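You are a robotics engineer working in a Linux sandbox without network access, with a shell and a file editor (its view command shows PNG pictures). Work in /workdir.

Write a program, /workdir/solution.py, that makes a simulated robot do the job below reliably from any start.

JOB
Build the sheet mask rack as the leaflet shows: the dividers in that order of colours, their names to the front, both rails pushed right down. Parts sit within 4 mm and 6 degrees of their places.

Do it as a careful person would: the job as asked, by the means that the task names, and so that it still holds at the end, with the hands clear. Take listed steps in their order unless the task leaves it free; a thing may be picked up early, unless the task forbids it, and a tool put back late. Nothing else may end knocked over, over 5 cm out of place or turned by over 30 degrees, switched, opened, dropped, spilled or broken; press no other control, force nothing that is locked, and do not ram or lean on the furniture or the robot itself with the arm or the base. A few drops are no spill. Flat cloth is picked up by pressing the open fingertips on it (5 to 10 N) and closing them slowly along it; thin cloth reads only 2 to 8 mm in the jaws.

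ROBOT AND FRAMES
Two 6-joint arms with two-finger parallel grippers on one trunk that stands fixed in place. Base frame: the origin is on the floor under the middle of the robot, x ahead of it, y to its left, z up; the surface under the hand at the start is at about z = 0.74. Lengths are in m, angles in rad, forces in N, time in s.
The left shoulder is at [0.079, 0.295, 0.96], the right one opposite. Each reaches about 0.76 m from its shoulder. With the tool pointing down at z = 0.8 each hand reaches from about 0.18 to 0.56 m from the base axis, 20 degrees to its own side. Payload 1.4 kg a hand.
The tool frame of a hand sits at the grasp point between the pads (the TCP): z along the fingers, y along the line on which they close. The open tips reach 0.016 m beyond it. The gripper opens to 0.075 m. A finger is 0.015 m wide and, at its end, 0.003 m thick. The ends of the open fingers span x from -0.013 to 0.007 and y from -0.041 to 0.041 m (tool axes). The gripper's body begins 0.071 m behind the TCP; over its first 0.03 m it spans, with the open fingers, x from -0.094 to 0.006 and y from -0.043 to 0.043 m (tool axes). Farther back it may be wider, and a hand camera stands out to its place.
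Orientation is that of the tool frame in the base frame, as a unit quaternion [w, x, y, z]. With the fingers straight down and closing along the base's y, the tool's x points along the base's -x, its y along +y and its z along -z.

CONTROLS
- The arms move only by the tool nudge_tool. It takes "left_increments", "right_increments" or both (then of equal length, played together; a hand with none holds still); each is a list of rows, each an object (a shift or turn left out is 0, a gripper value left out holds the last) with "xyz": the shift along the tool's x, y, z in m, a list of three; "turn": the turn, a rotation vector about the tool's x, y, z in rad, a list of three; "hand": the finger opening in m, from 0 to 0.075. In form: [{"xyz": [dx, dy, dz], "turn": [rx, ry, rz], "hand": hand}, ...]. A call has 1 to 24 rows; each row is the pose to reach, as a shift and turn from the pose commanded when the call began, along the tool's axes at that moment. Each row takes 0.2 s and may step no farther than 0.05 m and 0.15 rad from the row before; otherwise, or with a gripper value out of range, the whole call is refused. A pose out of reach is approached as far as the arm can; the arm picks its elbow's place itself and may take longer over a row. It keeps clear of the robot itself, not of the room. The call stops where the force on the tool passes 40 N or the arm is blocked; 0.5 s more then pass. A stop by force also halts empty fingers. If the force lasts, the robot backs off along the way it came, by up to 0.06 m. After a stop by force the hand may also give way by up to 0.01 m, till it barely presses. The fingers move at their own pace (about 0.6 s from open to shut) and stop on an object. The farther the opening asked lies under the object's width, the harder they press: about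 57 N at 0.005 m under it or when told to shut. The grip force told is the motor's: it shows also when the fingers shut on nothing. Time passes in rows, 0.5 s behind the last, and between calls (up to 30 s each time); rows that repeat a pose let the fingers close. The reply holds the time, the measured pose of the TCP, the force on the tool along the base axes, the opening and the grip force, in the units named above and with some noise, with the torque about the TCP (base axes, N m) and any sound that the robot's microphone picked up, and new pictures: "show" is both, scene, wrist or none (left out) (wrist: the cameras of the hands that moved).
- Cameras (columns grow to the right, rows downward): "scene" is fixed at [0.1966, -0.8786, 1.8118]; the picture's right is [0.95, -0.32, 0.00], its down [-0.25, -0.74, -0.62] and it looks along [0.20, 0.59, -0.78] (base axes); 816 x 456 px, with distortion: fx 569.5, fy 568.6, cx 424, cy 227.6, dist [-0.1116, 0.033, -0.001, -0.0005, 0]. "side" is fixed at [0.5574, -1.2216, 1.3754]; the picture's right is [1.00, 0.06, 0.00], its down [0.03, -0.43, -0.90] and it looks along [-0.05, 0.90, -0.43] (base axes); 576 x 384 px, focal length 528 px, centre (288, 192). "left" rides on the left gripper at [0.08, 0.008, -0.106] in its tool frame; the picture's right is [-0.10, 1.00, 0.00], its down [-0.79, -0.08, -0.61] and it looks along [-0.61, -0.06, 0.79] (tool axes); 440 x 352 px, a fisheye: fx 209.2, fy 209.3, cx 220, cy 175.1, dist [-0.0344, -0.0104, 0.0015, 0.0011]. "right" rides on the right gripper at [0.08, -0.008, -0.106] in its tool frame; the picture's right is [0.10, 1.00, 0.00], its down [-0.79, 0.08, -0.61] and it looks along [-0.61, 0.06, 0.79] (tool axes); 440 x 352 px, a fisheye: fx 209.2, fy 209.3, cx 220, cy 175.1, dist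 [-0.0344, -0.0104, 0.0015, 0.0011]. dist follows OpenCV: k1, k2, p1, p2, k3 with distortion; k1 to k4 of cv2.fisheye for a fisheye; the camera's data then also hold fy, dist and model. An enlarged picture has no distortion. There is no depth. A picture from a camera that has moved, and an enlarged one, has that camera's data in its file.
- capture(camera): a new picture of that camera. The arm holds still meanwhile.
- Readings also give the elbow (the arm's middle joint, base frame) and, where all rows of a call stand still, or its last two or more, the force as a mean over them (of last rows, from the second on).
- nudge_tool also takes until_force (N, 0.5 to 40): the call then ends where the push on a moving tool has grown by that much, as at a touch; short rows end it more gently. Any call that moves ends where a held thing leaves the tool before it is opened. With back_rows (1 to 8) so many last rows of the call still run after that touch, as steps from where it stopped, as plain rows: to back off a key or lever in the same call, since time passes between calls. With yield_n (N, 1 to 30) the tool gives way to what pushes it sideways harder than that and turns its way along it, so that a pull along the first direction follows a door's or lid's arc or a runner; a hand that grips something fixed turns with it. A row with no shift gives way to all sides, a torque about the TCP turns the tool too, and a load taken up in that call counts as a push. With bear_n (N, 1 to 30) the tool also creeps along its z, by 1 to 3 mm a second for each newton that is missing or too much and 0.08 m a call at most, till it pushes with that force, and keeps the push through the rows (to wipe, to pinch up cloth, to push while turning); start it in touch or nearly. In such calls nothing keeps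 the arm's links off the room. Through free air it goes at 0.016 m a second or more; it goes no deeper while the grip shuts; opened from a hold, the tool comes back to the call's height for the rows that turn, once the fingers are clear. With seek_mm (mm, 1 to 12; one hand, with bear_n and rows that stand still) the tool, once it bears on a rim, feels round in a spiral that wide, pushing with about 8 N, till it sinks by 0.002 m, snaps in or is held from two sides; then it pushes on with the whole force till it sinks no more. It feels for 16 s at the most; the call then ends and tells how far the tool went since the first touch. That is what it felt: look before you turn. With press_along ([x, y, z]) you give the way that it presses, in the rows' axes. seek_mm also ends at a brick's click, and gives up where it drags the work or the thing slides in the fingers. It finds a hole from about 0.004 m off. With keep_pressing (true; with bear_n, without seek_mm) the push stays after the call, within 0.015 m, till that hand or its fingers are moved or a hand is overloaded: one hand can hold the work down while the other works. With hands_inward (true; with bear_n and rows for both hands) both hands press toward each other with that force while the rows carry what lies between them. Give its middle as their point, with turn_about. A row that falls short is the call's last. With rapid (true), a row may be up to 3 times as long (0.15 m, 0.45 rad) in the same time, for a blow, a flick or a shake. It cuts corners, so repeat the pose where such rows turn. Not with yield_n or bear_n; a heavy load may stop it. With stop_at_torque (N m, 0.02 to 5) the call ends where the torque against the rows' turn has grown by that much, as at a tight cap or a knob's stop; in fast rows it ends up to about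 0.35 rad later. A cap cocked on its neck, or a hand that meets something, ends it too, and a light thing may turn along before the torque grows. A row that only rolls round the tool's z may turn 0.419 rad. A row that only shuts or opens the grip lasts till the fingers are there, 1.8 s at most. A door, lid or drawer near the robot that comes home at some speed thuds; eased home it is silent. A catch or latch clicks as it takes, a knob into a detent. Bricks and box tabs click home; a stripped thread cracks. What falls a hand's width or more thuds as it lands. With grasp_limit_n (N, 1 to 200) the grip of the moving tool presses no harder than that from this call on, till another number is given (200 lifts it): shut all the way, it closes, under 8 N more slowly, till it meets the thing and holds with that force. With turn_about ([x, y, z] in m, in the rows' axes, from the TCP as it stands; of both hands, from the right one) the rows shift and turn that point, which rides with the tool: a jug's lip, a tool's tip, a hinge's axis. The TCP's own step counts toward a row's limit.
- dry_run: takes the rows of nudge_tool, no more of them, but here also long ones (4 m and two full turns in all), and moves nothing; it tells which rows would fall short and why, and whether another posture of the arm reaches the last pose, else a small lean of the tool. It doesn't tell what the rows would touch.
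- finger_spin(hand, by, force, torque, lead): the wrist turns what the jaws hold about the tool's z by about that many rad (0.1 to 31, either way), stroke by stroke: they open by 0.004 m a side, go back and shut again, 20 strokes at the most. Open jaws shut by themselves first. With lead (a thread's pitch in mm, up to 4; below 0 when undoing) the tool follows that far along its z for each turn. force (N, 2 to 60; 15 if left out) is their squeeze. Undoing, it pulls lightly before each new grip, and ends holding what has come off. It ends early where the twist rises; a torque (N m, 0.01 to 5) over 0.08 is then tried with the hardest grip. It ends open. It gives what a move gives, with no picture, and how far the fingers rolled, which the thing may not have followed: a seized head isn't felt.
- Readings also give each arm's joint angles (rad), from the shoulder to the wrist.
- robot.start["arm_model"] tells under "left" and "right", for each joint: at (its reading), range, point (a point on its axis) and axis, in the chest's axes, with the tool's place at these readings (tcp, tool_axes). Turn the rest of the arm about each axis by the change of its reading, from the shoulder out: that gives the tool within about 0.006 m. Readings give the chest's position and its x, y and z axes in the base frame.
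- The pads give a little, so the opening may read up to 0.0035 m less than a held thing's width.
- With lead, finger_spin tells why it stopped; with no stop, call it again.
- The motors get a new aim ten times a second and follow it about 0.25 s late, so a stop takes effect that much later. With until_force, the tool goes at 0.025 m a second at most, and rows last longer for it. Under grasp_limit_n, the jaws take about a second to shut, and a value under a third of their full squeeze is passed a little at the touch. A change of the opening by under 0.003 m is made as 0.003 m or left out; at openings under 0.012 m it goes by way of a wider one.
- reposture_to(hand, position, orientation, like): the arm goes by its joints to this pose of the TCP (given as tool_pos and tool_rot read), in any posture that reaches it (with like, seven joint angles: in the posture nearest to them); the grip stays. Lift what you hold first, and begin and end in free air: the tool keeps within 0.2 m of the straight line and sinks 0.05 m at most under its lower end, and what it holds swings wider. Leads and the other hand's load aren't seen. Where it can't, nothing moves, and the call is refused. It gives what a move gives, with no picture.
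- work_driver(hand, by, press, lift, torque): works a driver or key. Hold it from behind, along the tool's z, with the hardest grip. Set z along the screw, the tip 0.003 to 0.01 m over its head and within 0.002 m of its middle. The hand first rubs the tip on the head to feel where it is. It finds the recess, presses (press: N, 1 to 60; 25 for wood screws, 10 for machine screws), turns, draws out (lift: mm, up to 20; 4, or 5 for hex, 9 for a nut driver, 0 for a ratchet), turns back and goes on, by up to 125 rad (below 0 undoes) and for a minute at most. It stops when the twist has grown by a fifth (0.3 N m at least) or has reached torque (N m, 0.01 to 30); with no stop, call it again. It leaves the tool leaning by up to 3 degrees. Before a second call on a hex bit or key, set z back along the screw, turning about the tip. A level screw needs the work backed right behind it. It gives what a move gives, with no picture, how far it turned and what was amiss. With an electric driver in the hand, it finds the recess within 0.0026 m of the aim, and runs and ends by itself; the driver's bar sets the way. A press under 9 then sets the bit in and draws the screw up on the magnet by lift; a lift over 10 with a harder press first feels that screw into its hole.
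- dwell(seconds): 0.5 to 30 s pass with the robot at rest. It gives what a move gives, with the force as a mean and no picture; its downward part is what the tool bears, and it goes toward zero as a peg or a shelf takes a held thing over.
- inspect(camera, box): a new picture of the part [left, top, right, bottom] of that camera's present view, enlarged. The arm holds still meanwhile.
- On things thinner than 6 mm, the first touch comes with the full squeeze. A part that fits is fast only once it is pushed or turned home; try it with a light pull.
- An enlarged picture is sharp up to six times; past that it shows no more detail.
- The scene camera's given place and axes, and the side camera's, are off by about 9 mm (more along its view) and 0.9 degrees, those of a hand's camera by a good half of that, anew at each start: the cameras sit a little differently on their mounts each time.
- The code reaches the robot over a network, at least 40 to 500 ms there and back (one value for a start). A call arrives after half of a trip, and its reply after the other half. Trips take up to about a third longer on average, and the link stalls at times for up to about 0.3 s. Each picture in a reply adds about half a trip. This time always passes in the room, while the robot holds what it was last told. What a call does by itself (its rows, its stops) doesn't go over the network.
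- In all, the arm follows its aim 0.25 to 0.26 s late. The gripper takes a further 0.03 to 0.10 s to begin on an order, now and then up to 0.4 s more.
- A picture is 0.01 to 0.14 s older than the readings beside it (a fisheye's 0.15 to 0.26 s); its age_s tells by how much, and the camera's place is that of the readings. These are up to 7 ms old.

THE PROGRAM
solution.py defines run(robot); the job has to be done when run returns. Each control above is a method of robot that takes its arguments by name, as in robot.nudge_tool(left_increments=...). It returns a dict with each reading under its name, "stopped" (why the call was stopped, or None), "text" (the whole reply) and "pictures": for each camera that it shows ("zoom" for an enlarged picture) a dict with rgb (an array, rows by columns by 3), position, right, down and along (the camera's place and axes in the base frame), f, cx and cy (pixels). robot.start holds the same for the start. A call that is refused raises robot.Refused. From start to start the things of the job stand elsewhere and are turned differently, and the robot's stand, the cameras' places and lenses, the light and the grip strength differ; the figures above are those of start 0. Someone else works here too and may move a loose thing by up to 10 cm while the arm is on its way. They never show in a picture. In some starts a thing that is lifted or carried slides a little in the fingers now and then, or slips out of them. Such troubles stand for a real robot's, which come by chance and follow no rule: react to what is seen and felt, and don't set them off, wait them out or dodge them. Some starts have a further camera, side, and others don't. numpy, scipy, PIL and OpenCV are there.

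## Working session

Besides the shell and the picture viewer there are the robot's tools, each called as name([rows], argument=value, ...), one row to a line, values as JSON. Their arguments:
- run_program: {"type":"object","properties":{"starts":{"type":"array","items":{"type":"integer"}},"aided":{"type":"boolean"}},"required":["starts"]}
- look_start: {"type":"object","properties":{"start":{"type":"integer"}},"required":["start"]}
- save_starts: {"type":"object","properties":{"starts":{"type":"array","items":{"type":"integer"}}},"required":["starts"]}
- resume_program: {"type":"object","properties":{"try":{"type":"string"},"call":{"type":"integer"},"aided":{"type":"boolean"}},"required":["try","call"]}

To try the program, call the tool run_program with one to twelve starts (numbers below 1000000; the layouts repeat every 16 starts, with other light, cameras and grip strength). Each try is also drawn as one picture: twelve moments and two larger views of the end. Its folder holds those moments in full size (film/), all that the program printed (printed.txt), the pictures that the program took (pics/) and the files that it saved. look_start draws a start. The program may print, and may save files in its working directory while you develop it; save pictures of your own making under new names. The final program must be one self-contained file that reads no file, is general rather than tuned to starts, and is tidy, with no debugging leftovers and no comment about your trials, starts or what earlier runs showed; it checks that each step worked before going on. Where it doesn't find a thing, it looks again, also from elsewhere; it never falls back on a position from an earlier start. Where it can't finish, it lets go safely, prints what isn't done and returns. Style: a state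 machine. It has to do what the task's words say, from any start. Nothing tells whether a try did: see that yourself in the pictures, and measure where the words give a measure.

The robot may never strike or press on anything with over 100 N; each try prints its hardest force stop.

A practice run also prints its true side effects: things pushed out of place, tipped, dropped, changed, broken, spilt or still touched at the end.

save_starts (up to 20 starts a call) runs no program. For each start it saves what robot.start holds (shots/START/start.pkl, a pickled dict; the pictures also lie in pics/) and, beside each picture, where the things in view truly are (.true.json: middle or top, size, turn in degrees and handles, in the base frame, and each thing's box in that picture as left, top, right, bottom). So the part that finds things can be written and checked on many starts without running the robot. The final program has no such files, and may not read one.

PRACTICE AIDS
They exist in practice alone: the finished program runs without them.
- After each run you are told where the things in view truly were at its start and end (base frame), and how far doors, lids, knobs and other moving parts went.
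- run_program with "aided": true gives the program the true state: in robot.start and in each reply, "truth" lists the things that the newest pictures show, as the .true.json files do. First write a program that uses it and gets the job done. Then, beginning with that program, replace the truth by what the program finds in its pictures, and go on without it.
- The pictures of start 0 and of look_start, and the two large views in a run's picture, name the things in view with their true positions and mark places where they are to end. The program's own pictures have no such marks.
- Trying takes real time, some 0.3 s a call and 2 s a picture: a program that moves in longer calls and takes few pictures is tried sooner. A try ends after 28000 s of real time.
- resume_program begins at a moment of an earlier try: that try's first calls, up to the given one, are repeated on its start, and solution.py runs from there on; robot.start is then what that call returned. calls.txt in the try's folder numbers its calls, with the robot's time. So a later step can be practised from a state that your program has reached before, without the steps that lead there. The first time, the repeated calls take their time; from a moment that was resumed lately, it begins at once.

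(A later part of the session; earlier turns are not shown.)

```bash
cd /workdir && cat src/e_cell.py
```

```text
# ---------------------------------------------------------------------------- the table's model

# The leaflet's plates from the back to the front: colour, shoulder height and place of the tab.
PLATES = (("white", 135, None), ("olive", 97, -34.5), ("cucumber", 97, 0), ("blueberry", 97, 34.5),
          ("pomegranate", 85, -34.5), ("honey", 85, 0), ("aloe", 85, 34.5))
WIDE_OPEN = 75 * MM
NOTCH_FLOOR, EAR_TOP = 62 * MM, 70 * MM
RAIL_TEETH = 11 * MM
MOST_SWAY = 3.6 * DEG
RAIL_IN_TRAY = frame([-92 * MM, 0, TrayShape.FLOOR])
LEAFLET_BEHIND_BASE, LEAFLET_LEAN = 160 * MM, 30 * DEG


class Stand(Body):
    """The base or a tray; drawn is how far the robot has pulled it towards itself."""

    def __init__(self, name, shape, colour, first_look):
        super().__init__(name, shape, colour, local=frame([0.42, first_look, TABLE]))
        self.drawn = 0.0


class Part(Body):
    """A plate or a rail, with its seat on the base."""

    def __init__(self, name, shape, colour, seat):
        super().__init__(name, shape, colour)
        self.seat = seat
        self.is_rail = colour == "wood"
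        self.known = self.placed = False
        # Finger openings to come at it and to leave it, how high it may seem to stand when it is home,
        # and where it may wait above its seat: a plate high up if it can, lest it has slid down in the fingers.
        self.wide, self.narrow = 2 * shape.high[0] + np.array([22, 3 if self.is_rail else 5]) * MM
        self.play = (2.5 if self.is_rail else 5) * MM
        self.waiting = np.array([(0, np.sign(seat[1, 3]) * 25, 45)] if self.is_rail else [(-25, 0, 78), (-25, 0, 50)]) * MM

    @property
    def fallen(self):
        return isinstance(self.parent, Stand) and self.local[2, 2] < 0.7

    @property
    def loose(self):
        """Whether nothing keeps it in its place on or near its stand."""
        return self.fallen or self.is_rail and not self.placed

    @property
    def rest_pose(self):
        """Plates sway freely in their slots, so they count as upright."""
        return upright(self.pose) if isinstance(self.parent, Stand) and not self.fallen else self.pose

    def opening_for(self, grip):
        return min(self.wide + np.ptp(self.shape.jaws(grip)[1]) - 2 * self.shape.high[0], WIDE_OPEN)

    def attitudes(self):
        """How it may be found outside a slot: heights of its top over the table, and its poses under that top."""
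        half, height = self.shape.high[[0, 2]]
        standing = [(TrayShape.FLOOR + height, frame(-EZ * height))] * self.is_rail
        lying = [frame(-EZ * half, EY * face * np.pi / 2) @ frame(-EZ * height / 2) for face in (1, -1)[:2 - self.is_rail]]
        return standing + [(2 * half + rest, pose) for rest in (4 * MM, 18 * MM) for pose in lying]

    def height_above(self, pose):
        """How far its higher end stands above where it would be in that pose."""
        ends = lattice([0], [self.shape.low[1], self.shape.high[1]], [0])
        return transform(self.pose, ends)[:, 2].max() - pose[2, 3]

    def lowered(self, shift, tilt, turn=0.0):
        """A rail's pose on the base: shifted to the back, outward and up, its top tilted outward."""
        outward = np.sign(self.seat[1, 3])
        pivot = frame(self.seat[:3, 3] + EZ * RAIL_TEETH)
        step = frame(np.multiply(shift, [MM, outward * MM, MM]), -EX * outward * tilt * DEG)
        return pivot @ step @ invert(pivot) @ self.seat @ frame(turn=EZ * turn)

    def reseat(self, lean=None):
        """Keeps a part within the play of its seat or slot; given a lean, as the rack would stand then."""
        if self.loose:
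            return
        if self.is_rail:
            home, play = self.seat, spread([1, 4, 0], 0)
        else:
            slots = self.parent.shape.SLOTS
            home = frame([slots[np.abs(slots - self.local[0, 3]).argmin()], 0, self.parent.shape.FLOOR])
            play = spread([0, 1 if self.placed else 15, 0], EY * MOST_SWAY / DEG)
        step = np.clip(difference(home, self.local), -play, play)
        if lean is not None and self.placed:
            step[1 if self.is_rail else 4] = -lean * NOTCH_FLOOR if self.is_rail else lean
        self.local = moved(home, step)

    def slack(self):
        """How freely it may lie where it is."""
        if not isinstance(self.parent, Stand):
            closing = np.abs(self.local[1, :3])
            return spread(2 - 1.3 * closing, 0.6 + 0.9 * closing)
        if self.fallen:
            return spread(2, 1)
        if self.placed:
            return spread([0.5, 1, 0], [0, 1, 0]) if self.is_rail else spread([0.3, 1, 0.3], [0.3, 1.5, 0.3])
        return spread([2, 2, 0], [0, 0, 1]) if self.is_rail else spread([0.4, 1.5, 0], [0, 2, 0.4])


class Cell:
    """What is where, and the looking that keeps it so."""

    def __init__(self, robot):
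        self.robot = robot
        self.arms = {side: Arm(robot, side) for side in ("right", "left")}
        self.platform = Body("platform", PLATFORM)
        self.base = Stand("base", BaseShape(), "wood", -0.13)
        self.trays = {side: Stand(side + " tray", TrayShape(), "grey", y) for side, y in (("right", -0.40), ("left", 0.16))}
        self.stands, self.leaflet_foot = [], np.inf
        self.plates = [Part("back plate" if tab is None else colour + " divider", plate_shape(shoulder, tab), colour,
                            frame([x, 0, BaseShape.FLOOR])) for x, (colour, shoulder, tab) in zip(BaseShape.SLOTS, PLATES)]
        self.rails = {side: Part(side + " rail", rail_shape(), "wood",
                                 frame([0, y * MM, BaseShape.FLOOR + NOTCH_FLOOR - RAIL_TEETH], EZ * np.pi / 2))
                      for side, y in (("left", 66.5), ("right", -66.5))}
        self.parts = self.plates + list(self.rails.values())
        self.setbacks, self.random = 0, np.random.default_rng(0)

    def whims(self, count):
        """Noise for the planner's merits, so that after a setback it chooses differently."""
        return self.random.normal(0, 0.1 * min(self.setbacks, 4), count)

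    def other(self, arm):
        return self.arms["left" if arm.side == "right" else "right"]

    def bodies(self):
        hands = [body for arm in self.arms.values() for body in (arm.hand, arm.motor, *arm.fingers)]
        return hands + [self.platform] + self.stands + [part for part in self.parts if part.known]

    def riders(self, stand):
        return [part for part in self.parts if part.known and part.parent is stand]

    def fixtures(self, stand):
        """The stand and those of its parts that cannot be shifted on it."""
        return [stand] + [part for part in self.riders(stand) if not part.loose]

    def free_slots(self, stand, among):
        return [frame([x, 0, stand.shape.FLOOR]) for x in sorted(among)
                if all(part.is_rail or part.fallen or abs(part.local[0, 3] - x) > 14 * MM for part in self.riders(stand))]

    def sways(self):
        """How far each plate on the base leans to the back at the height of the rails."""
        return np.array([transform(plate.local, EZ * EAR_TOP)[0] - plate.seat[0, 3] for plate in self.plates])

    def view(self, arm, points=None):
        """A new picture from the arm's camera, enlarged round the points if there are any."""
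        if points is None:
            return View(self.robot.capture(camera=arm.side)["pictures"][arm.side], arm.camera)
        pixels = np.clip(View(arm.lens, arm.camera).project(points), [85, 35], [355, 270])
        half = np.clip(np.ptp(pixels, axis=0).max() / 2 + 9, 36, 120)
        middle = np.clip((pixels.min(0) + pixels.max(0)) / 2, [80 + half, 30 + half], [360 - half, 300 - half])
        box = np.r_[middle - half, middle + half].round().astype(int).tolist()
        return View(self.robot.inspect(camera=arm.side, box=box)["pictures"]["zoom"], arm.camera)

    def share(self, views, targets):
        return support(views, self.bodies(), targets)[1]

    def calibrate(self, arm):
        """Finds the camera's true place on the hand from the open fingers in its picture."""
        mount = arm.camera.local
        view = self.view(arm, transform(arm.pose, lattice([7], [-55, 55], [-30, 22]) * MM))
        trials = [(0.7, places_of(arm.camera))]
        for depth in (-5 * MM, 0, 5 * MM):
            arm.camera.local = mount @ frame(EZ * depth)
            for size in (4, 2):
                fit([view], [], arm.fingers, {arm.camera: spread(size, 0)})
            trials.append((support([view], [], arm.fingers)[1], places_of(arm.camera)))
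        arm.calibrated = keep_best(trials) > 0.7
        return arm.calibrated

    def best_of(self, stand, poses, arm, view):
        """Fits the stand from each of the poses and keeps the best. Returns that fit's support."""
        hand, trials, targets = arm.pose, [], self.fixtures(stand)
        for pose in poses:
            arm.hand.local, stand.local = hand, pose
            fit([view], self.bodies(), targets, {arm.hand: arm.doubt(), stand: spread([6, 6, 0], [0, 0, 2])})
            seen, share = support([view], self.bodies(), targets)
            trials.append((share * min(seen / 40, 1), places_of(stand, arm.hand)))
        return keep_best(trials)

    def locate(self, arm, stand, least, pinned):
        """Searches the table round the stand's last place for it. Pinned, it places the hand instead.

        A find counts only if nearly all of the stand is in the picture; less is kept as a hint.
        """
        before, hand, shape = stand.local, arm.pose, stand.shape
        stand.local = frame(before[:3, 3])
        turns = np.arange(-45, 46, 3) * DEG
        view = self.view(arm)
        poses = sweep(view, stand, self.bodies(), shifted(stand.local, EZ * shape.TOP), (0.18, 0.16), turns)
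        slots = np.array([frame(EX * k * (shape.SLOTS[0] - shape.SLOTS[1])) for k in (0, -1, 1, 2, 3)])
        self.best_of(stand, [*(poses[0] @ slots), *poses[1:], before], arm, view)
        view = self.view(arm, transform(stand.pose, shape.surface * [1.4, 1.15, 1]))
        self.best_of(stand, stand.local @ slots[:3], arm, view)
        share = self.best_of(stand, [stand.local], arm, view)
        in_view = view.contains(view.project(transform(stand.pose, shape.surface))).mean()
        if pinned:
            drift = stand.local @ invert(before)
        else:
            turn = Rotation.from_matrix(arm.pose[:3, :3] @ hand[:3, :3].T).as_rotvec()
            drift = frame(arm.pose[:3, 3] * [1, 1, 0], turn * EZ) @ frame(-hand[:3, 3] * [1, 1, 0])
        arm.hand.local, stand.local = invert(drift) @ arm.pose, invert(drift) @ stand.local
        if share * np.sqrt(in_view) < least:
            arm.hand.local = hand
            if share < 0.6:
                stand.local = before
            return False
        if not self.stands:
            self.leaflet_foot = self.base.pose[0, 3] + LEAFLET_BEHIND_BASE
        if stand not in self.stands:
            self.stands.append(stand)
        if stand is not self.base:
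            self.balance(view, stand)
        arm.learn()
        return True

    def forget(self, stand):
        """Drops what is known of a tray's plates, so that they cannot keep up a wrong fit."""
        if stand is not self.base and len(self.fixtures(stand)) > 1:
            for part in self.riders(stand):
                part.known = False
            stand.shape = TrayShape()

    def balance(self, view, tray):
        """Sets the camera's gains so that the tray's floor has its usual tint."""
        colours = view.colours(tray, tray.shape.face, self.bodies())
        floor = np.median(colours[colours.mean(1) >= np.median(colours.mean(1))], axis=0)
        view.camera.gains = view.camera.gains * (TRAY_TINT * floor.mean() / floor).astype(np.float32)

    def take_stock(self, arm, stand):
        """Finds out which of the missing plates stand in which of the stand's free slots."""
        view = self.view(arm, transform(stand.pose, lattice([-110, 115], [-100, 100], [0, 110]) * MM))
        plates, slots = [plate for plate in self.plates if not plate.known], self.free_slots(stand, stand.shape.SLOTS)
        scores, places = np.zeros((len(plates), len(slots))), {}
        for (i, plate), (j, slot) in itertools.product(enumerate(plates), enumerate(slots)):
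            plate.parent, plate.local = stand, slot
            if self.colour_share(view, plate) > 0.25:
                fit([view], self.bodies(), [plate], {plate: spread([1, 3, 1], [0, 2, 0.5])})
                scores[i, j] = self.colour_share(view, plate) * self.share([view], [plate])
                places[i, j] = shifted(slot, EY * plate.local[1, 3])
        found = [(i, j) for i, j in zip(*linear_sum_assignment(scores, maximize=True)) if scores[i, j] > 0.25]
        for i, j in found:
            plates[i].local, plates[i].known = places[i, j], True
        fit([view], self.bodies(), self.fixtures(stand),
            {part: part.slack() for part in self.fixtures(stand)[1:]} | {arm.hand: spread(1, 0.3)})
        self.settle([arm], [view], stand)
        for i, j in found:
            plates[i].known = self.share([view], [plates[i]]) > 0.55
            if plates[i].known and stand is not self.base:
                stand.shape = TrayShape(stand.shape.used | {slots[j][0, 3]})

    def find_loose(self, arm, part, stand, place):
        """Searches round a place for a standing rail or a fallen part; each likely find gets a close look."""
        part.known, part.parent = False, stand
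        others, wide_view, trials = self.bodies(), self.view(arm), [(0.8, {})]
        for height, attitude in part.attitudes():
            top = shifted(stand.pose, np.r_[place - stand.pose[:2, 3], height])
            part.local = invert(stand.pose) @ top @ attitude
            for pose in sweep(wide_view, part, others, top, (0.13, 0.13), np.arange(-90, 270 if part.fallen else 90, 3) * DEG, 4):
                on_table = not part.fallen and all(tray.distance(pose[:3, 3]) > 2 * MM for tray in self.trays.values())
                part.local = invert(stand.pose) @ shifted(pose, -EZ * TrayShape.FLOOR * on_table)
                if min(other.distance(transform(part.pose, part.shape.face)).min() for other in others) < -3 * MM:
                    continue
                view = self.view(arm, transform(part.pose, part.shape.surface * 1.3))
                for size in (2.5, 1) if part.fallen else (1.5,):
                    fit([view], others, [part], {part: size * part.slack()})
                seen, share = support([view], others, [part])
                trials.append((share * min(seen / 80, 1), places_of(part)))
                part.known = trials[-1][0] > 0.9
                if part.known:
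                    return
        part.known = keep_best(trials) > trials[0][0]

    def colour_share(self, view, plate):
        """How much of a plate's upper front, where it is in sight, has its colour."""
        face = plate.shape.face
        colours = view.colours(plate, face[face[:, 2] > EAR_TOP - 2 * MM] + EX * plate.shape.low[0], self.bodies())
        return likeness(colours, plate.colour).sum() / (len(colours) + 1)

    def settle(self, arms, views, stand):
        """The fine fit of hands, stand, its parts and what the hands hold, all at once."""
        parts = self.riders(stand) + [arm.load for arm in arms if arm.load]
        free = {arm.hand: spread(2, 0.5) for arm in arms}
        free.update({part: part.slack() for part in parts})
        fit(views, self.bodies(), [stand] + parts, free, rough=False)

    def place_hands(self, views, stand, unrest, by_load):
        """Fits each hand against the stand; if much stays unmatched, once more with a wider search.

        A hand that holds something goes first, so that its load can be a landmark for the other.
        """
        targets = self.fixtures(stand)
        for count, arm in enumerate(sorted(views, key=lambda arm: arm.load is None)):
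            doubt = np.hypot(arm.doubt(), count * unrest / 2)
            start, trials = places_of(arm.hand, stand), []
            for freedom, handicap in ((doubt, 0), (np.hypot(doubt, spread(6, 1)), 0.04)):
                restore(start)
                fit([views[arm]], self.bodies(), targets, {arm.hand: freedom, stand: unrest * (count == 0)})
                trials.append((self.share([views[arm]], targets) - handicap, places_of(arm.hand, stand)))
                if keep_best(trials) > 0.86:
                    break
            if by_load and arm.load:
                targets.append(arm.load)

    def look(self, arms, stand, shown=(), unrest=1.0, least=0.65):
        """Brings the hands and the stand up to date. Returns the views, or None if they don't fit."""
        focus = np.vstack([transform(body.pose, body.shape.surface) for body in (stand, *shown)])
        views = [self.view(arm, focus) for arm in arms]
        riders, holders = self.riders(stand), [arm for arm in arms if arm.load]
        loads, trials = [arm.load for arm in holders], []
        before = places_of(stand, *riders, *loads, *(arm.hand for arm in arms))
        guesses = [(lean, False) for lean in self.likely_leans(stand)]
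        if len(views) > 1 and any(not load.is_rail for load in loads):
            guesses.append((None, True))
        for lean, by_load in guesses:
            restore(before)
            for part in riders:
                part.reseat(lean)
            self.place_hands(dict(zip(arms, views)), stand, unrest * spread([3, 3, 0], [0, 0, 1]), by_load)
            for load in loads:
                fit(views, self.bodies(), [load], {load: load.slack() * [1, 3, 3, 2, 1, 1]})
            trials.append((self.share(views, self.fixtures(stand) + loads), places_of(*before)))
        keep_best(trials)
        for part in riders:
            fit(views, self.bodies(), [part], {part: part.slack() if part.is_rail or part.fallen else spread(0, [0, 2.5, 0])})
        self.settle(arms, views, stand)
        if len(views) > 1 and any(self.follow_slide(arm, views, spread(0, 0)) for arm in holders):
            self.settle(arms, views, stand)
        if not all(self.borne_out(view, stand, least) for view in views):
            restore(before)
            return None
        for part in riders:
            if part.fallen or part.loose and stand is not self.base:
                seen, share = support(views, self.bodies(), [part])
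                part.known = seen < 20 or share > 0.55
        for arm in arms:
            arm.learn()
        return views

    def likely_leans(self, stand):
        """None for the plates as they were; a full rack may also have swayed as a whole."""
        if stand is not self.base or not all(plate.placed for plate in self.plates):
            return [None]
        was = np.median(self.sways()) / EAR_TOP
        return [None] + [lean for lean in (-MOST_SWAY, 0, MOST_SWAY) if abs(lean - was) > MOST_SWAY / 3]

    def follow_slide(self, holder, views, doubt):
        """Searches the plane of the pads for a held part that is not seen in its place.

        Only a plainly better match between the pads counts. Returns whether there was one.
        """
        part, hand = holder.load, holder.pose
        share = self.share(views, [part])
        if share > 0.72 or by_edges(invert(part.local)):
            return False
        trials = [(max(share + 0.12, 0.75), places_of(holder.hand, part))]
        side = next(view for view in views if view.camera is not holder.camera)
        facing = np.sign(transform(invert(hand), side.camera.pose[:3, 3])[1])
        face = hand @ frame(EY * facing * part.shape.high[0], EX * np.pi / 2)
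        for pose in sweep(side, part, self.bodies(), face, (0.04, 0.04), np.arange(-60, 61, 3) * DEG):
            holder.hand.local, part.local = hand, invert(hand) @ pose
            fit(views, self.bodies(), [part], {holder.hand: doubt, part: part.slack()})
            if part.shape.face_distance(transform(invert(part.local), EZ * 8 * MM)) < 6 * MM:
                trials.append((self.share(views, [part]), places_of(holder.hand, part)))
        return keep_best(trials) > trials[0][0]

    def look_at_load(self, holder):
        """Finds what one hand holds with the other hand's camera."""
        part, watcher = holder.load, self.other(holder)
        view = self.view(watcher, transform(part.pose, part.shape.surface * 1.3))
        before, doubt = places_of(holder.hand, part), np.hypot(holder.doubt(), watcher.doubt())
        fit([view], self.bodies(), [part], {holder.hand: doubt, part: part.slack()})
        share, fitted = self.share([view], [part]), places_of(*before)
        restore(before)
        if share < 0.72 and self.follow_slide(holder, [view], doubt):
            return True
        return keep_best([(0.6, before), (share, fitted)]) > 0.6

    def borne_out(self, view, stand, least):
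        """Whether the picture shows the stand where the model has it, and not a groove's step away."""
        targets = self.fixtures(stand)
        seen, share = support([view], self.bodies(), targets)
        for x in (-28, 28) if stand is self.base else ():
            with stand.imagined_at(stand.local @ frame(EX * x * MM)):
                other_seen, other_share = support([view], self.bodies(), targets)
            if other_seen > 0.7 * seen and other_share > share + 0.03:
                return False
        return seen > 25 and share > least

    def gap_under(self, views, part, berth):
        """How far a part stands above a berth at its higher end; infinite if it is not seen there."""
        part.parent, part.local = self.base, berth
        if part.is_rail:
            part.local = shifted(berth, EX * np.median(self.sways()))
        fit(views, self.bodies(), [part], {part: spread([0.4, 0.6, 4], [2, 3, 0.3])})
        part.known = self.share(views, [part]) > 0.6
        return part.height_above(self.base.pose @ berth) if part.known else np.inf
```

```bash
cd /workdir && cat src/f_planner.py; sed -n 295,308p src/g_job.py
```

```text
# ---------------------------------------------------------------------------------- planning

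FAR = 50 * MM
HAND_CORNERS = np.array([(0, 0, 50), (100, 0, -120), (-96, 0, -64)]) * MM


def clearance(cell, arm, poses, opening=None, loaded=True, ignore=(), table=True):
    """For each pose of the hand, the gap between the arm with its load and all else, up to FAR."""
    poses = np.array(poses)
    gaps = [arm.own_gap(poses)] if table else []
    width = arm.width if opening is None else opening
    movers = [(arm.hand.shape, np.eye(4))] + [(f.shape, frame(EY * f.shape.side * width / 2)) for f in arm.fingers]
    if arm.load and loaded:
        movers.append((arm.load.shape, arm.load.local))
    others = [body for body in cell.bodies()
              if not (body.rides_on(arm.hand) or body in ignore or isinstance(body.shape, BlockShape))]
    cloud = np.vstack([transform(body.rest_pose, body.shape.surface) for body in others])
    solids = [body for body in others if not isinstance(body.shape, Board)]
    other = cell.other(arm)
    rods = [] if other.hand in ignore else [(a[0], b[0], radius) for a, b, radius in other.rods(other.pose[None])]

    def room(points):
        """The distance from points to the table, the leaflet, the robot's body and the other arm."""
        height = points[..., 2] - TABLE
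        leaflet = (cell.leaflet_foot - points[..., 0]) * np.cos(LEAFLET_LEAN) + height * np.sin(LEAFLET_LEAN)
        fixed = [height, leaflet, *(block.distance(points) for block in (PLATFORM, SHOULDERS, MAST))] if table else []
        return np.minimum.reduce(fixed + [rod_distance(points, *rod) for rod in rods])

    for shape, local in movers:
        placed = poses @ local
        inner = transform(invert(placed), cloud)
        near = ((inner > shape.low - FAR) & (inner < shape.high + FAR)).all(-1)
        distances = np.full(near.shape, FAR)
        distances[near] = shape.distance(inner[near])
        points = transform(placed, shape.surface[::3] if isinstance(shape, Board) else shape.surface)
        gaps += [distances.min(1), room(points).min(1)]
        for body in solids:
            inner = transform(invert(body.pose), points)
            near = ((inner > body.shape.low - FAR) & (inner < body.shape.high + FAR)).all(-1)
            distances = np.full(near.shape, FAR)
            distances[near] = body.shape.distance(inner[near])
            gaps.append(distances.min(1))
    for a, b, radius in arm.rods(poses):
        gaps.append(rod_distance(cloud[::2], a[:, None], b[:, None], radius).min(1))
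        gaps.append(room(np.linspace(a, b, 4)).min(0) - radius)
    return np.minimum.reduce(gaps)


def swing(arm, a, b, spacing=18 * MM):
    """The poses from a to b when all joints turn evenly."""
    (start, end), _ = arm.solve([a, b])
    probe = transform(arm.kinematics.forward(np.linspace(start, end, 9))[0], HAND_CORNERS)
    length = np.linalg.norm(np.diff(probe, axis=0), axis=2).max(1).sum()
    return np.concatenate([arm.poses_at(np.linspace(start, end, int(length / spacing) + 2))[1:-1], [b]])


def detours(cell, arm, pose, count):
    """A few free poses round about this one, well spread."""
    inward = unit(np.r_[arm.kinematics.column - pose[:2, 3], 0])
    ways = [EZ, inward, unit(np.cross(pose[:3, 1], EZ))]
    shifts = lattice([0, 0.04, 0.08, 0.13, 0.19], [0, 0.05, 0.11], [-0.17, -0.08, 0, 0.08, 0.17]) @ ways
    shifts = np.vstack([shifts[1:], -0.05 * pose[:3, 2], -0.1 * pose[:3, 2]])
    poses = np.array([shifted(pose, shift) for shift in shifts])
    poses = poses[arm.solve(poses)[1] > 8 * MM]
    if not len(poses):
        return []
    places = poses[:, :3, 3] - pose[:3, 3]
    merits = clearance(cell, arm, poses) - 0.15 * np.linalg.norm(places * [1, 1, 0.4], axis=1)
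    chosen = []
    for _ in range(min(count, len(poses))):
        chosen.append(merits.argmax())
        merits -= 0.06 * np.exp(-(np.linalg.norm(places - places[chosen[-1]], axis=1) / 0.06) ** 2)
    return list(poses[chosen])


def stand_off(cell, arm, pose):
    """A pose near this one that is safe even before the hand has had a look."""
    poses = [pose @ frame(EZ * -back * MM) for back in (15, 35, 55)] + detours(cell, arm, pose, 3)
    gaps, reach = clearance(cell, arm, poses), arm.solve(poses)[1]
    return poses[np.argmax(np.minimum(gaps, 12 * MM + 4 * arm.doubt_at(pose)[0]) - (reach < 8 * MM))]


def route(cell, arm, goal):
    """A way to the goal that keeps well clear of everything, by a lazy search over detours."""
    least_gap = min(2 * MM, clearance(cell, arm, [arm.pose, goal]).min() - 0.5 * MM)
    least_reach = min(2 * MM, arm.solve([arm.pose])[1][0] - 1 * MM)

    def price(poses):
        gaps = clearance(cell, arm, poses)
        if (gaps < least_gap).any() or (arm.solve(poses)[1] < least_reach).any():
            return np.inf
        return len(poses) + 3 + (30 * (1 - gaps / FAR) ** 3 + 150 * (1 - gaps / FAR) ** 12).sum()

    direct = swing(arm, arm.pose, goal)
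    if price(direct) < 2 * len(direct) + 3:
        return direct
    nodes = [arm.pose, goal]
    for pose, count in ((arm.pose, 6), (goal, 6), (direct[len(direct) // 2], 4)):
        nodes += detours(cell, arm, pose, count)
    corners = transform(np.array(nodes), HAND_CORNERS)
    steps = np.linalg.norm(corners[:, None] - corners, axis=3).max(2) / (18 * MM) + 3
    costs, ways = steps * (1 - np.eye(len(nodes))), {}
    while True:
        total, before = dijkstra(costs, indices=0, return_predecessors=True)
        if total[1] == np.inf:
            return None
        legs = [(before[1], 1)]
        while legs[0][0]:
            legs.insert(0, (before[legs[0][0]], legs[0][0]))
        if all(leg in ways for leg in legs):
            return np.concatenate([ways[leg] for leg in legs])
        for a, b in legs:
            if (a, b) not in ways:
                ways[a, b] = swing(arm, nodes[a], nodes[b])
                costs[a, b] = price(ways[a, b])


def overview(arm, place):
    """The pose within reach from which the camera best looks down on this place of the table."""
    trials = lattice(range(-160, 81, 20), range(-120, 121, 30), range(-30, 31, 10), (0, -10, -20))
    poses = np.array([frame([*place, TABLE] + np.array([x, y, 0]) * MM, np.array([roll, pitch, 0]) * DEG)
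                      @ tool_pose([-0.025, 0, 0.24], np.pi, 0) for x, y, roll, pitch in trials])
    poses[:, 2, 3] = np.maximum(poses[:, 2, 3], 0.965)
    able = (arm.solve(poses)[1] > 10 * MM) & (poses[:, 0, 3] > 0.26)
    return poses[np.argmin(np.linalg.norm(trials * [1, 1, 1.5, 2], axis=1) + 1000 * ~able)]


def vantage(cell, arm, points, normal, visits=(), stand=None):
    """Poses from which the arm's camera sees the points on a face at a slant, the best first.

    They keep clear of the other hand, also at the poses that it is to visit, and the robot
    should hide little of the stand from them.
    """
    middle, mount, other = points.mean(0), invert(arm.camera.local), cell.other(arm)
    bearing = np.arctan2(normal[1], normal[0])
    poses, merits = [], []
    for turn, rise, distance, roll in lattice(range(-75, 76, 15), (28, 40, 52, 64), (0.25, 0.3, 0.36, 0.45), range(0, 360, 30)):
        eye = frame(middle, EZ * (bearing + turn * DEG)) @ frame(turn=-EY * rise * DEG) @ frame(EX * distance)
        poses.append(eye @ from_axes([0, 0, 0], EY, -EZ, -EX) @ frame(turn=EZ * roll * DEG) @ frame(turn=-EX * 22 * DEG) @ mount)
        merits.append(-((abs(turn) - 20) / 45) ** 2 - ((rise - 36) / 25) ** 2 - 4 * distance)
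    poses, merits = np.array(poses), np.array(merits)
    joints, reach = arm.solve(poses)
    merits += cell.whims(len(poses)) - 0.15 * np.abs(joints - arm.solve([arm.pose])[0]).max(1)
    order = best_few(np.where(reach > 20 * MM, merits, -np.inf), 400)
    if not len(order):
        return []
    gaps = np.full(len(order), FAR)
    for visit in (other.pose, *visits):
        with other.hand.imagined_at(visit):
            gaps = np.minimum(gaps, clearance(cell, arm, poses[order]))
    merits[order] -= np.where(gaps > 20 * MM, 7 * (1 - gaps / FAR), np.inf)
    order = order[best_few(merits[order], 60)]
    others = [body for body in cell.bodies()
              if not body.rides_on(arm.hand) and body.distance(middle) > 0]
    sights = [(points, others)]
    if stand:
        sights.append((transform(stand.pose, stand.shape.face), [body for body in others if isinstance(body.shape, ROBOT)]))
    for i, (sight, screens) in itertools.product(order, sights):
        eye = (poses[i] @ arm.camera.local)[:3, 3]
        merits[i] -= 4 * np.mean(np.any([body.blocks(eye, sight, 0.0) for body in screens], axis=0))
    return list(poses[order[np.argsort(-merits[order])]])


def fingertip_poses(places):
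    """Poses of the hand with its tips at each (x, y, z), for a heading and a lean in degrees."""
    return np.array([tool_pose(place[:3] * MM, *place[3:] * DEG) @ frame([-1 * MM, 0, -16 * MM]) for place in places])


@cache
def grips_for(part):
    """Places of the hand in the part's frame, and how good a hold each gives."""
    if part.is_rail:
        places = lattice([0], GROOVES[1:] + 14, [14.5], [-90, 90], [-40, -20, 0, 20])
        return fingertip_poses(places), -0.5 * (places[:, 1] / 70) ** 2 - 0.3 * ((places[:, 4] - 20) / 40) ** 2
    places = lattice(range(-45, 46, 15), np.arange(46, 125, 10), range(-75, 31, 15), [-90, 90])
    poses = np.array([tool_pose([0, y * MM, z * MM], heading * DEG, lean * DEG) for y, z, lean, heading in places])
    slide = np.arange(0, 60) * MM
    pad = transform(poses, [0, 0, 8 * MM])[:, None]
    hold = np.minimum(*((part.shape.face_distance(pad + slide[:, None] * way) < -3 * MM).cumprod(1).sum(1)
                        for way in (EZ, -poses[:, None, :3, 2])))
    palm = transform(invert(poses), part.shape.surface)
    free = PalmShape().distance(palm).min(1) > 10 * MM
    merits = np.minimum(hold, 42) / 25 - (places[:, 0] / 70) ** 2 - 0.5 * ((places[:, 2] + 25) / 50) ** 2
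    keep = free & (hold >= 18)
    return poses[keep], merits[keep]


def edge_grips(part):
    """Grips across the edges of a fallen part, the tips down to its lower face, and their merits."""
    up, (half, _, _) = np.sign(part.pose[2, 0]), part.shape.high
    lying = frame([-up * half, 0, part.shape.end_height / 2], EY * up * np.pi / 2)
    spots, leans, tilts = (GROOVES[1:] + 14, [-20, 0, 20], [-12, 0, 12]) if part.is_rail else ([-77, 77], [-10, 0, 10], [0])
    places = lattice([0], spots, [0.5], [-90, 90], leans, tilts)
    tilted = np.array([frame(EZ * abs(tilt) * 0.4 * MM, EY * tilt * DEG) for tilt in places[:, 5]])
    return lying @ tilted @ fingertip_poses(places[:, :5]), -np.abs(places[:, 4:]) @ [0.015, 0.15]


ENOUGH_REACH = 12 * MM
HANDS_APART = 25 * MM
HANDOVER_COST, REGRIP_COST = 2, 5


def reach_at(arm, poses, backs):
    """The reach that is left at each grasp, just above it, and backed off from it."""
    return np.minimum.reduce([arm.solve(p)[1] for p in (poses, shifted(poses, EZ * 30 * MM), backs)])


def rate(cell, arm, body, place, grips, opening, leeway=0.0, spare=0.0):
    """How well the hand can take or leave a body at a place by each grip; minus infinity where it can't.

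    Leeway eases what is asked of gaps and reach; spare asks for so much more reach.
    """
    poses, backs = place @ grips, place @ body.shape.backed_off(grips)
    reach = reach_at(arm, poses, backs)
    merits = np.full(len(poses), -np.inf)
    able = reach > ENOUGH_REACH - 2.5 * leeway + spare
    if able.any():
        other = cell.other(arm)
        ignore = [body, other.hand, *other.fingers]
        gap = np.minimum(*(clearance(cell, arm, stage[able], opening, False, ignore) for stage in (poses, backs)))
        merits[able] = np.where(gap > 1 * MM - leeway, 0, -np.inf) - 1.5 * (1 - np.minimum(gap / (9 * MM), 1)) ** 2 \
            - 1.5 * (1 - np.minimum(reach[able] / (50 * MM), 1)) ** 2
    return merits + cell.whims(len(poses))


def best_few(merits, count):
    order = np.argsort(-merits)[:count]
    return order[merits[order] > -np.inf]


def hand_gaps(grips, others):
    """The gap between two hands on one part, for each pair of their grips."""
    shapes = [(PalmShape(), np.eye(4))] + [(FingerShape(s), frame(EY * s * 8 * MM)) for s in (-1, 1)]
    cloud = np.vstack([transform(local, shape.surface) for shape, local in shapes])

    def one_way(a, b):
        points = transform(invert(a)[:, None] @ b[None], cloud)
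        return np.minimum.reduce([shape.distance(points - local[:3, 3]).min(-1) for shape, local in shapes[:2]])

    return np.minimum(one_way(grips, others), one_way(others, grips).T)


def passing_on(grips, takes, taking):
    """For each grip, the other hand's best merit among those of its grips that keep clear of it."""
    best = best_few(taking, 100)
    if not len(best):
        return np.full(len(grips), -np.inf)
    return np.where(hand_gaps(grips, takes[best]) > HANDS_APART + 10 * MM, taking[best], -np.inf).max(1)


@cache
def meeting_poses(any_way):
    """Poses of a part for a handover, about upright or turned any way, and how awkward each is."""
    turns = (lattice(range(0, 360, 15), range(-90, 91, 15), range(-60, 61, 20)) if any_way else
             lattice([-20, 0, 20], [-40, -20, 0], range(-45, 46, 15)))
    turned = np.array([frame(turn=turn) for turn in Rotation.from_euler("ZYX", turns, degrees=True).as_rotvec()])
    places = lattice([0.33, 0.40, 0.47], [-0.08, 0, 0.08], [0.93, 0.99])
    return np.vstack([shifted(turned, place) for place in places]), np.tile(np.abs(turns[:, int(any_way):]).sum(1) / 60, len(places))


def meeting(cell, part, giver, grip, take, any_way):
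    """A pose of the part in which both hands can hold it with these grips, if there is one."""
    taker, (poses, awkward) = cell.other(giver), meeting_poses(any_way)

    def best(reach, count):
        return best_few(np.where(reach > 18 * MM, np.minimum(reach, 60 * MM) / (15 * MM) - awkward, -np.inf), count)

    likely = best(np.minimum(giver.kinematics.inverse(poses @ grip)[1], taker.kinematics.inverse(poses @ take)[1]) + 10 * MM, 400)
    if not len(likely):
        return None
    poses, awkward = poses[likely], awkward[likely]
    grip_back, take_back = part.shape.backed_off(np.array([grip, take]))
    reach = np.minimum(reach_at(giver, poses @ grip, poses @ grip_back), reach_at(taker, poses @ take, poses @ take_back))
    for pose in poses[best(reach, 12)]:
        gaps = []
        for arm, own, other in ((taker, [take, take_back], grip), (giver, [grip, grip_back], take)):
            with cell.other(arm).hand.imagined_at(pose @ other):
                gaps.append(clearance(cell, arm, pose @ own, part.opening_for(own[0]), False, [part]))
        if np.min(gaps) > HANDS_APART:
            return pose
    return None


def choose_handover(cell, part, giver, grip, taking, any_way=False):
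    """The other hand's grip and the part's pose for a handover, given that hand's merits for its grips."""
    takes = grips_for(part)[0][best_few(taking, 150)]
    for take in takes[hand_gaps(grip[None], takes)[0] > HANDS_APART][:25] if len(takes) else ():
        place = meeting(cell, part, giver, grip, take, any_way)
        if place is not None:
            return take, place
    return None


def choose_grasp(cell, part, picking, setting, staging):
    """The best hand and grip for a pick, given how each hand rates each grip for each step.

    The same hand sets the part, or hands it over, or stands it in the front groove to grip it anew.
    """
    grips, options = grips_for(part)[0], []
    regrip = max(merits.max() for merits in setting.values()) - REGRIP_COST
    for arm in picking:
        direct, taking = picking[arm] + setting[arm], setting[cell.other(arm)]
        for merits in (direct, picking[arm] + staging[arm] + regrip):
            options += [(merits[i], arm, i, False) for i in best_few(merits, 1)]
        if picking[arm].max() + taking.max() - HANDOVER_COST > direct.max():
            picks = best_few(picking[arm], 120)
            options += [(picking[arm][i] + merit - HANDOVER_COST, arm, i, True)
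                        for i, merit in zip(picks, passing_on(grips[picks], grips, taking))]
    for i in best_few(np.array([option[0] for option in options]), 150):
        _, arm, pick, handed_over = options[i]
        if not handed_over or choose_handover(cell, part, arm, grips[pick], setting[cell.other(arm)]):
            return arm, grips[pick]
    return None
                    cell.take_stock(arm, stand)
            if part.known:
                return self.next_part
        for tray in cell.trays.values():
            cell.forget(tray)
        raise Setback(f"the {part.name} is not to be seen")

    def retrieve(self):
        """Chooses a grip across the edges of a fallen part, such that the other hand can take it by its faces."""
        cell, part = self.cell, self.part
        (grips, merits), options = edge_grips(part), []
        for arm in cell.arms.values():
            picking = merits + rate(cell, arm, part, part.pose, grips, part.opening_for(grips[0]), LEEWAY, self.spare)
            taking = self.rate_rescue(arm)
```

```bash
cd /workdir && ls runs/028_start76 && cat runs/028_start76/printed.txt | tail -20 && grep -n -i "draw\|slide\|drawn" runs/028_start76/trace.txt runs/025_start76/trace.txt | head -30; cat dev/wrap.py; cat summ.sh
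```

```text
calls.txt
film
film.png
log.pkl
pics
printed.txt
solution.py
trace.txt
runs/028_start76/trace.txt:2:221 t438 cpu2 DRAW_NEARER back plate right {'base': 17}
runs/025_start76/trace.txt:14: 22 t46 cpu20 DRAW_NEARER back plate right {'base': 29}
runs/025_start76/trace.txt:111:221 t437 cpu89 DRAW_NEARER back plate right {'base': 17}
runs/025_start76/trace.txt:112:draw_nearer: neither hand can get at the base
runs/025_start76/trace.txt:123:240 t490 cpu96 DRAW_NEARER back plate right {'base': 17}
runs/025_start76/trace.txt:124:draw_nearer: neither hand can get at the base


# ======== development only ========
import pickle as _pk, time as _time, traceback as _tb, copy as _copy
np.set_printoptions(precision=2, suppress=True, linewidth=220)


def _objects(job):
    c = job.cell
    named = {"job": job, "cell": c, "base": c.base}
    for b in [*c.trays.values(), *c.parts]:
        named[b.name] = b
    for a in c.arms.values():
        named.update({a.side + " arm": a, a.hand.name: a.hand, a.camera.name: a.camera,
                      a.side + " motor": a.motor, a.side + " f0": a.fingers[0], a.side + " f1": a.fingers[1]})
    return named


def _snapshot(job):
    named = _objects(job); ids = {id(o): n for n, o in named.items()}
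    def enc(v):
        if id(v) in ids: return ("@ref", ids[id(v)])
        if isinstance(v, Counter): return ("@counter", [(enc(k), x) for k, x in v.items()])
        if isinstance(v, list): return [enc(x) for x in v]
        if isinstance(v, set): return ("@set", [enc(x) for x in v])
        if isinstance(v, dict): return ("@dict", [(enc(k), enc(x)) for k, x in v.items()])
        if isinstance(v, tuple) and v and id(v[0]) in ids: return ("@tuple", [enc(x) for x in v])
        if isinstance(v, View) or callable(v): return None
        return _copy.deepcopy(v)
    skip = {"robot", "shape", "kinematics", "lens", "seat", "wide", "narrow", "depth", "waiting", "Refused", "random", "failures", "platform"}
    snap = {n: {k: enc(v) for k, v in vars(o).items() if k not in skip and not callable(v)} for n, o in named.items()}
    for t in job.cell.trays.values():
        snap[t.name]["slots_seen_used"] = enc(set(t.shape.used))
    return snap


def _restore(job, snap):
    named = _objects(job)
    def dec(v):
        if isinstance(v, tuple) and len(v) == 2 and isinstance(v[0], str):
            if v[0] == "@ref": return named[v[1]]
            if v[0] == "@counter": return Counter({dec(k): x for k, x in v[1]})
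            if v[0] == "@tuple": return tuple(dec(x) for x in v[1])
            if v[0] == "@set": return {dec(x) for x in v[1]}
            if v[0] == "@dict": return {dec(k): dec(x) for k, x in v[1]}
        if isinstance(v, list): return [dec(x) for x in v]
        return _copy.deepcopy(v)
    for n, d in snap.items():
        for k, v in d.items():
            if k != "touch" and not callable(getattr(named[n], k, None)): setattr(named[n], k, dec(v))
    for t in job.cell.trays.values():
        used = frozenset(vars(t).pop("slots_seen_used", ()))
        if used != t.shape.used: t.shape = TrayShape(used)


def _strip(reply):
    r = dict(reply)
    if r.get("pictures"):
        r["pictures"] = {k: {a: b for a, b in p.items() if a != "rgb"} for k, p in r["pictures"].items()}
    return r


class _Recorder:
    def __init__(s, robot):
        s.real, s.start, s.Refused = robot, robot.start, robot.Refused
        s.log = {"start": _strip(robot.start), "calls": {}, "snaps": []}
        s.n, s.truth, s.t = 0, {}, 0
        s.note(robot.start)

    def note(s, r):
        t = r.get("truth")
        if t:
            s.truth = t
        s.t = r.get("t", s.t)

    def __getattr__(s, name):
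        def call(**kw):
            r = getattr(s.real, name)(**kw)
            s.n += 1
            s.log["calls"][s.n] = (name, kw, _strip(r))
            s.note(r)
            far = [k for k in r if "out of reach" in k or "clear of" in k]
            if r["stopped"] or far or r.get("heard"):
                print("   call", s.n, "STOP" if r["stopped"] else "", (r["stopped"] or "")[:80], far and (far, r[far[0]]) or "", r.get("heard", ""))
            return r
        return call


def _draw(view, bodies, targets, s=2, gain=1.3):
    im = cv2.resize(np.clip(view.rgb[:, :, ::-1] * gain, 0, 255).astype(np.uint8), None, fx=s, fy=s, interpolation=cv2.INTER_CUBIC)
    for t in targets:
        tr = Traces(view, t, bodies)
        if not len(tr.weight): continue
        o, st = tr.search(8); ok = agreement(o, st, np.zeros(len(o)), 1.0).max(1) / 0.25
        for p, k, g in zip(tr.pixels, tr.kind, ok):
            c = (0, 255, 0) if g > .6 else (0, 255, 255) if g > .3 else (0, 0, 255)
            if k == SEAM: c = (255, 255, 0) if g > .5 else (255, 0, 255)
            cv2.circle(im, tuple(np.round(((p + .5) * s - .5) * 16).astype(int)), 12, c, -1, cv2.LINE_AA, 4)
    return im


def _desc(g):
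    return 'y%+.0f z%.0f h%+d l%+.0f' % (g[1, 3] * 1e3, g[2, 3] * 1e3, np.sign(g[1, 0]), np.degrees(np.arcsin(-g[2, 0])))


def _instrument(job, rec):
    """Snapshots and one line of print for every state and look."""
    cell = job.cell
    def wrap_state(name):
        inner = getattr(job, name)
        def state(*a, **k):
            rec.log["snaps"].append((rec.n, name, (), _snapshot(job)))
            if name == "next_part" and _STOP_AFTER and job.part and job.part.placed and job.part.name.startswith(_STOP_AFTER):
                return None
            if name == "recover" and (cell.setbacks > 3 or rec.n > 1100):
                print("dev: gave up"); return None
            held = job.part and isinstance(getattr(job.part.parent, "shape", None), PalmShape)
            print("%3d t%.0f cpu%.0f %s %s %s %s" % (rec.n, rec.t, _time.process_time(), name.upper(), job.part.name if job.part else "", job.arm.side if job.arm else "",
                  _desc(invert(job.part.local)) if held else _desc(job.grasp) if name == "pick" else
                  {s.name: round(d / MM) for s, d in job.pulls.items()} if name == "draw_nearer" else ""), flush=True)
            return inner(*a, **k)
        state.__name__ = name
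        setattr(job, name, state)
    for name in _STATES:
        if hasattr(job, name): wrap_state(name)
    def wrap_look(name):
        inner = getattr(cell, name)
        def look(*a, **k):
            names = {id(o): n for n, o in _objects(job).items()}
            enc = lambda v: [enc(x) for x in v] if isinstance(v, list) else ("@ref", names[id(v)]) if id(v) in names else v
            rec.log["snaps"].append((rec.n, "cell." + name, ([enc(x) for x in a], k), _snapshot(job)))
            before = {b: b.pose for b in [cell.base, *cell.trays.values(), *(x.hand for x in cell.arms.values())]}
            loads = {x.load: x.load.local for x in cell.arms.values() if x.load}
            views, view = [], cell.view
            def spy(*b, **c):
                views.append(view(*b, **c)); return views[-1]
            cell.view = spy
            try: result = inner(*a, **k)
            finally: del cell.view
            msg = "      %d %s %s" % (rec.n, name, "ok" if result or name == "find_loose" and a[1].known else "-" if name == "take_stock" else "FAIL")
            for b, p in before.items():
                d = difference(p, b.pose)
                if np.abs(d).max() > 1e-6: msg += " %s %.1f/%.1f" % (b.name.replace("left ", "L").replace("right ", "R"), np.linalg.norm(d[:3]) / MM, np.linalg.norm(d[3:]) / DEG)
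            for b, p in loads.items():
                d = difference(p, b.local); msg += " load %.1f/%.1f" % (np.linalg.norm(d[:3]) / MM, np.linalg.norm(d[3:]) / DEG)
            if name != "calibrate":
                targets = [b for b in cell.bodies() if not isinstance(b.shape, ROBOT)]
                for v in views[-2 if name == "look" else -1:]:
                    stand = [x for x in a if isinstance(x, Body)]
                    if name == 'find_loose': msg += ' at ' + str(a[1].pose[:3, 3] / MM) + ' up ' + str(a[1].pose[2, :3]); stand = [a[1]]
                    if stand: msg += " [%s %.0f %.2f]" % (v.camera.name[0], *support([v], cell.bodies(), cell.fixtures(stand[0])))
                    for b in loads: msg += " (%.0f %.2f)" % support([v], cell.bodies(), [b])
            if job.part and job.part.known and name == "look" and a[1] is cell.base:
                msg += " off " + str(difference(cell.base.pose @ job.part.seat, job.part.pose) / spread(1, 1))
            if name == "look" and a[1] is cell.base and all(p.placed for p in cell.plates):
                msg += " sway " + " ".join("%.1f" % s for s in cell.sways() / MM)
            print(msg, flush=True)
            return result
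        setattr(cell, name, look)
    for name in _LOOKS:
        if hasattr(cell, name): wrap_look(name)


_STATES = ("survey next_part plan pick carry hand_over approach align insert release press verify search draw_nearer recover "
           "tidy_up look_over straighten put_back retrieve finish").split()
_LOOKS = "calibrate locate take_stock look look_at_load find_loose".split()


def run(robot):
    rec = _Recorder(robot)
    if _RESUME:
        old = _pk.load(open(_RESUME[0] + "/log.pkl", "rb"))
        rec.start = old["start"]; rec.log["start"] = old["start"]; rec.n = _RESUME[1]
        for k, p in rec.start["pictures"].items():
            if k in ("left", "right"): p["rgb"] = np.zeros((352, 440, 3), np.uint8)
    job = Job(rec)
    _instrument(job, rec)
    import sys as _sys
    out, _sys.stdout = _sys.stdout, open("trace.txt", "w")
    try:
        if _RESUME:
            n, name, _, snap = [s for s in old["snaps"] if s[0] == _RESUME[1] and not s[1].startswith("cell.")][0]
            _restore(job, snap)
            survey, first = job.survey, getattr(job, _RESUME[2] if len(_RESUME) > 2 else name)
            def once():
                job.survey = survey
                return first
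            job.survey = once
        job.run()
    except Exception:
        print(_tb.format_exc())
    finally:
        rec.log["snaps"].append((rec.n, "end", (), _snapshot(job)))
        _pk.dump(rec.log, open("log.pkl", "wb"))
        _sys.stdout.close(); _sys.stdout = out
        import re as _re
        lines = open("trace.txt").read().splitlines()
        for l in [l for l in lines if not _re.match(r"\s*(\d+ (t\d|\w+ (ok|-))|call \d+ STOP stopped in row \d+ \(\w+ hand\): the force on the tool changed)", l)][-8:]: print(l[:130])
#!/bin/bash
# summ.sh RUN : oddities of each start's trace
for d in runs/$1*; do echo "== $d $(tail -2 $d/trace.txt | tr '\n' ' ' | cut -c1-90)"; grep -v "^ *[0-9]* t[0-9]* cpu\| ok\|take_stock -\|STOP stopped in row [0-9]* ([a-z]* hand): the force on the tool changed\|rack is built" $d/trace.txt | cut -c1-150 | head -${2:-14}; grep -c "" /dev/null >/dev/null; grep -o "DRAW_NEARER.*\|PUT_BACK.*\|STRAIGHTEN\|HAND_OVER\|SEARCH.*" $d/trace.txt | sed 's/ *$//' | sort | uniq -c | tr -s ' ' | tr '\n' ';'; echo; done
```

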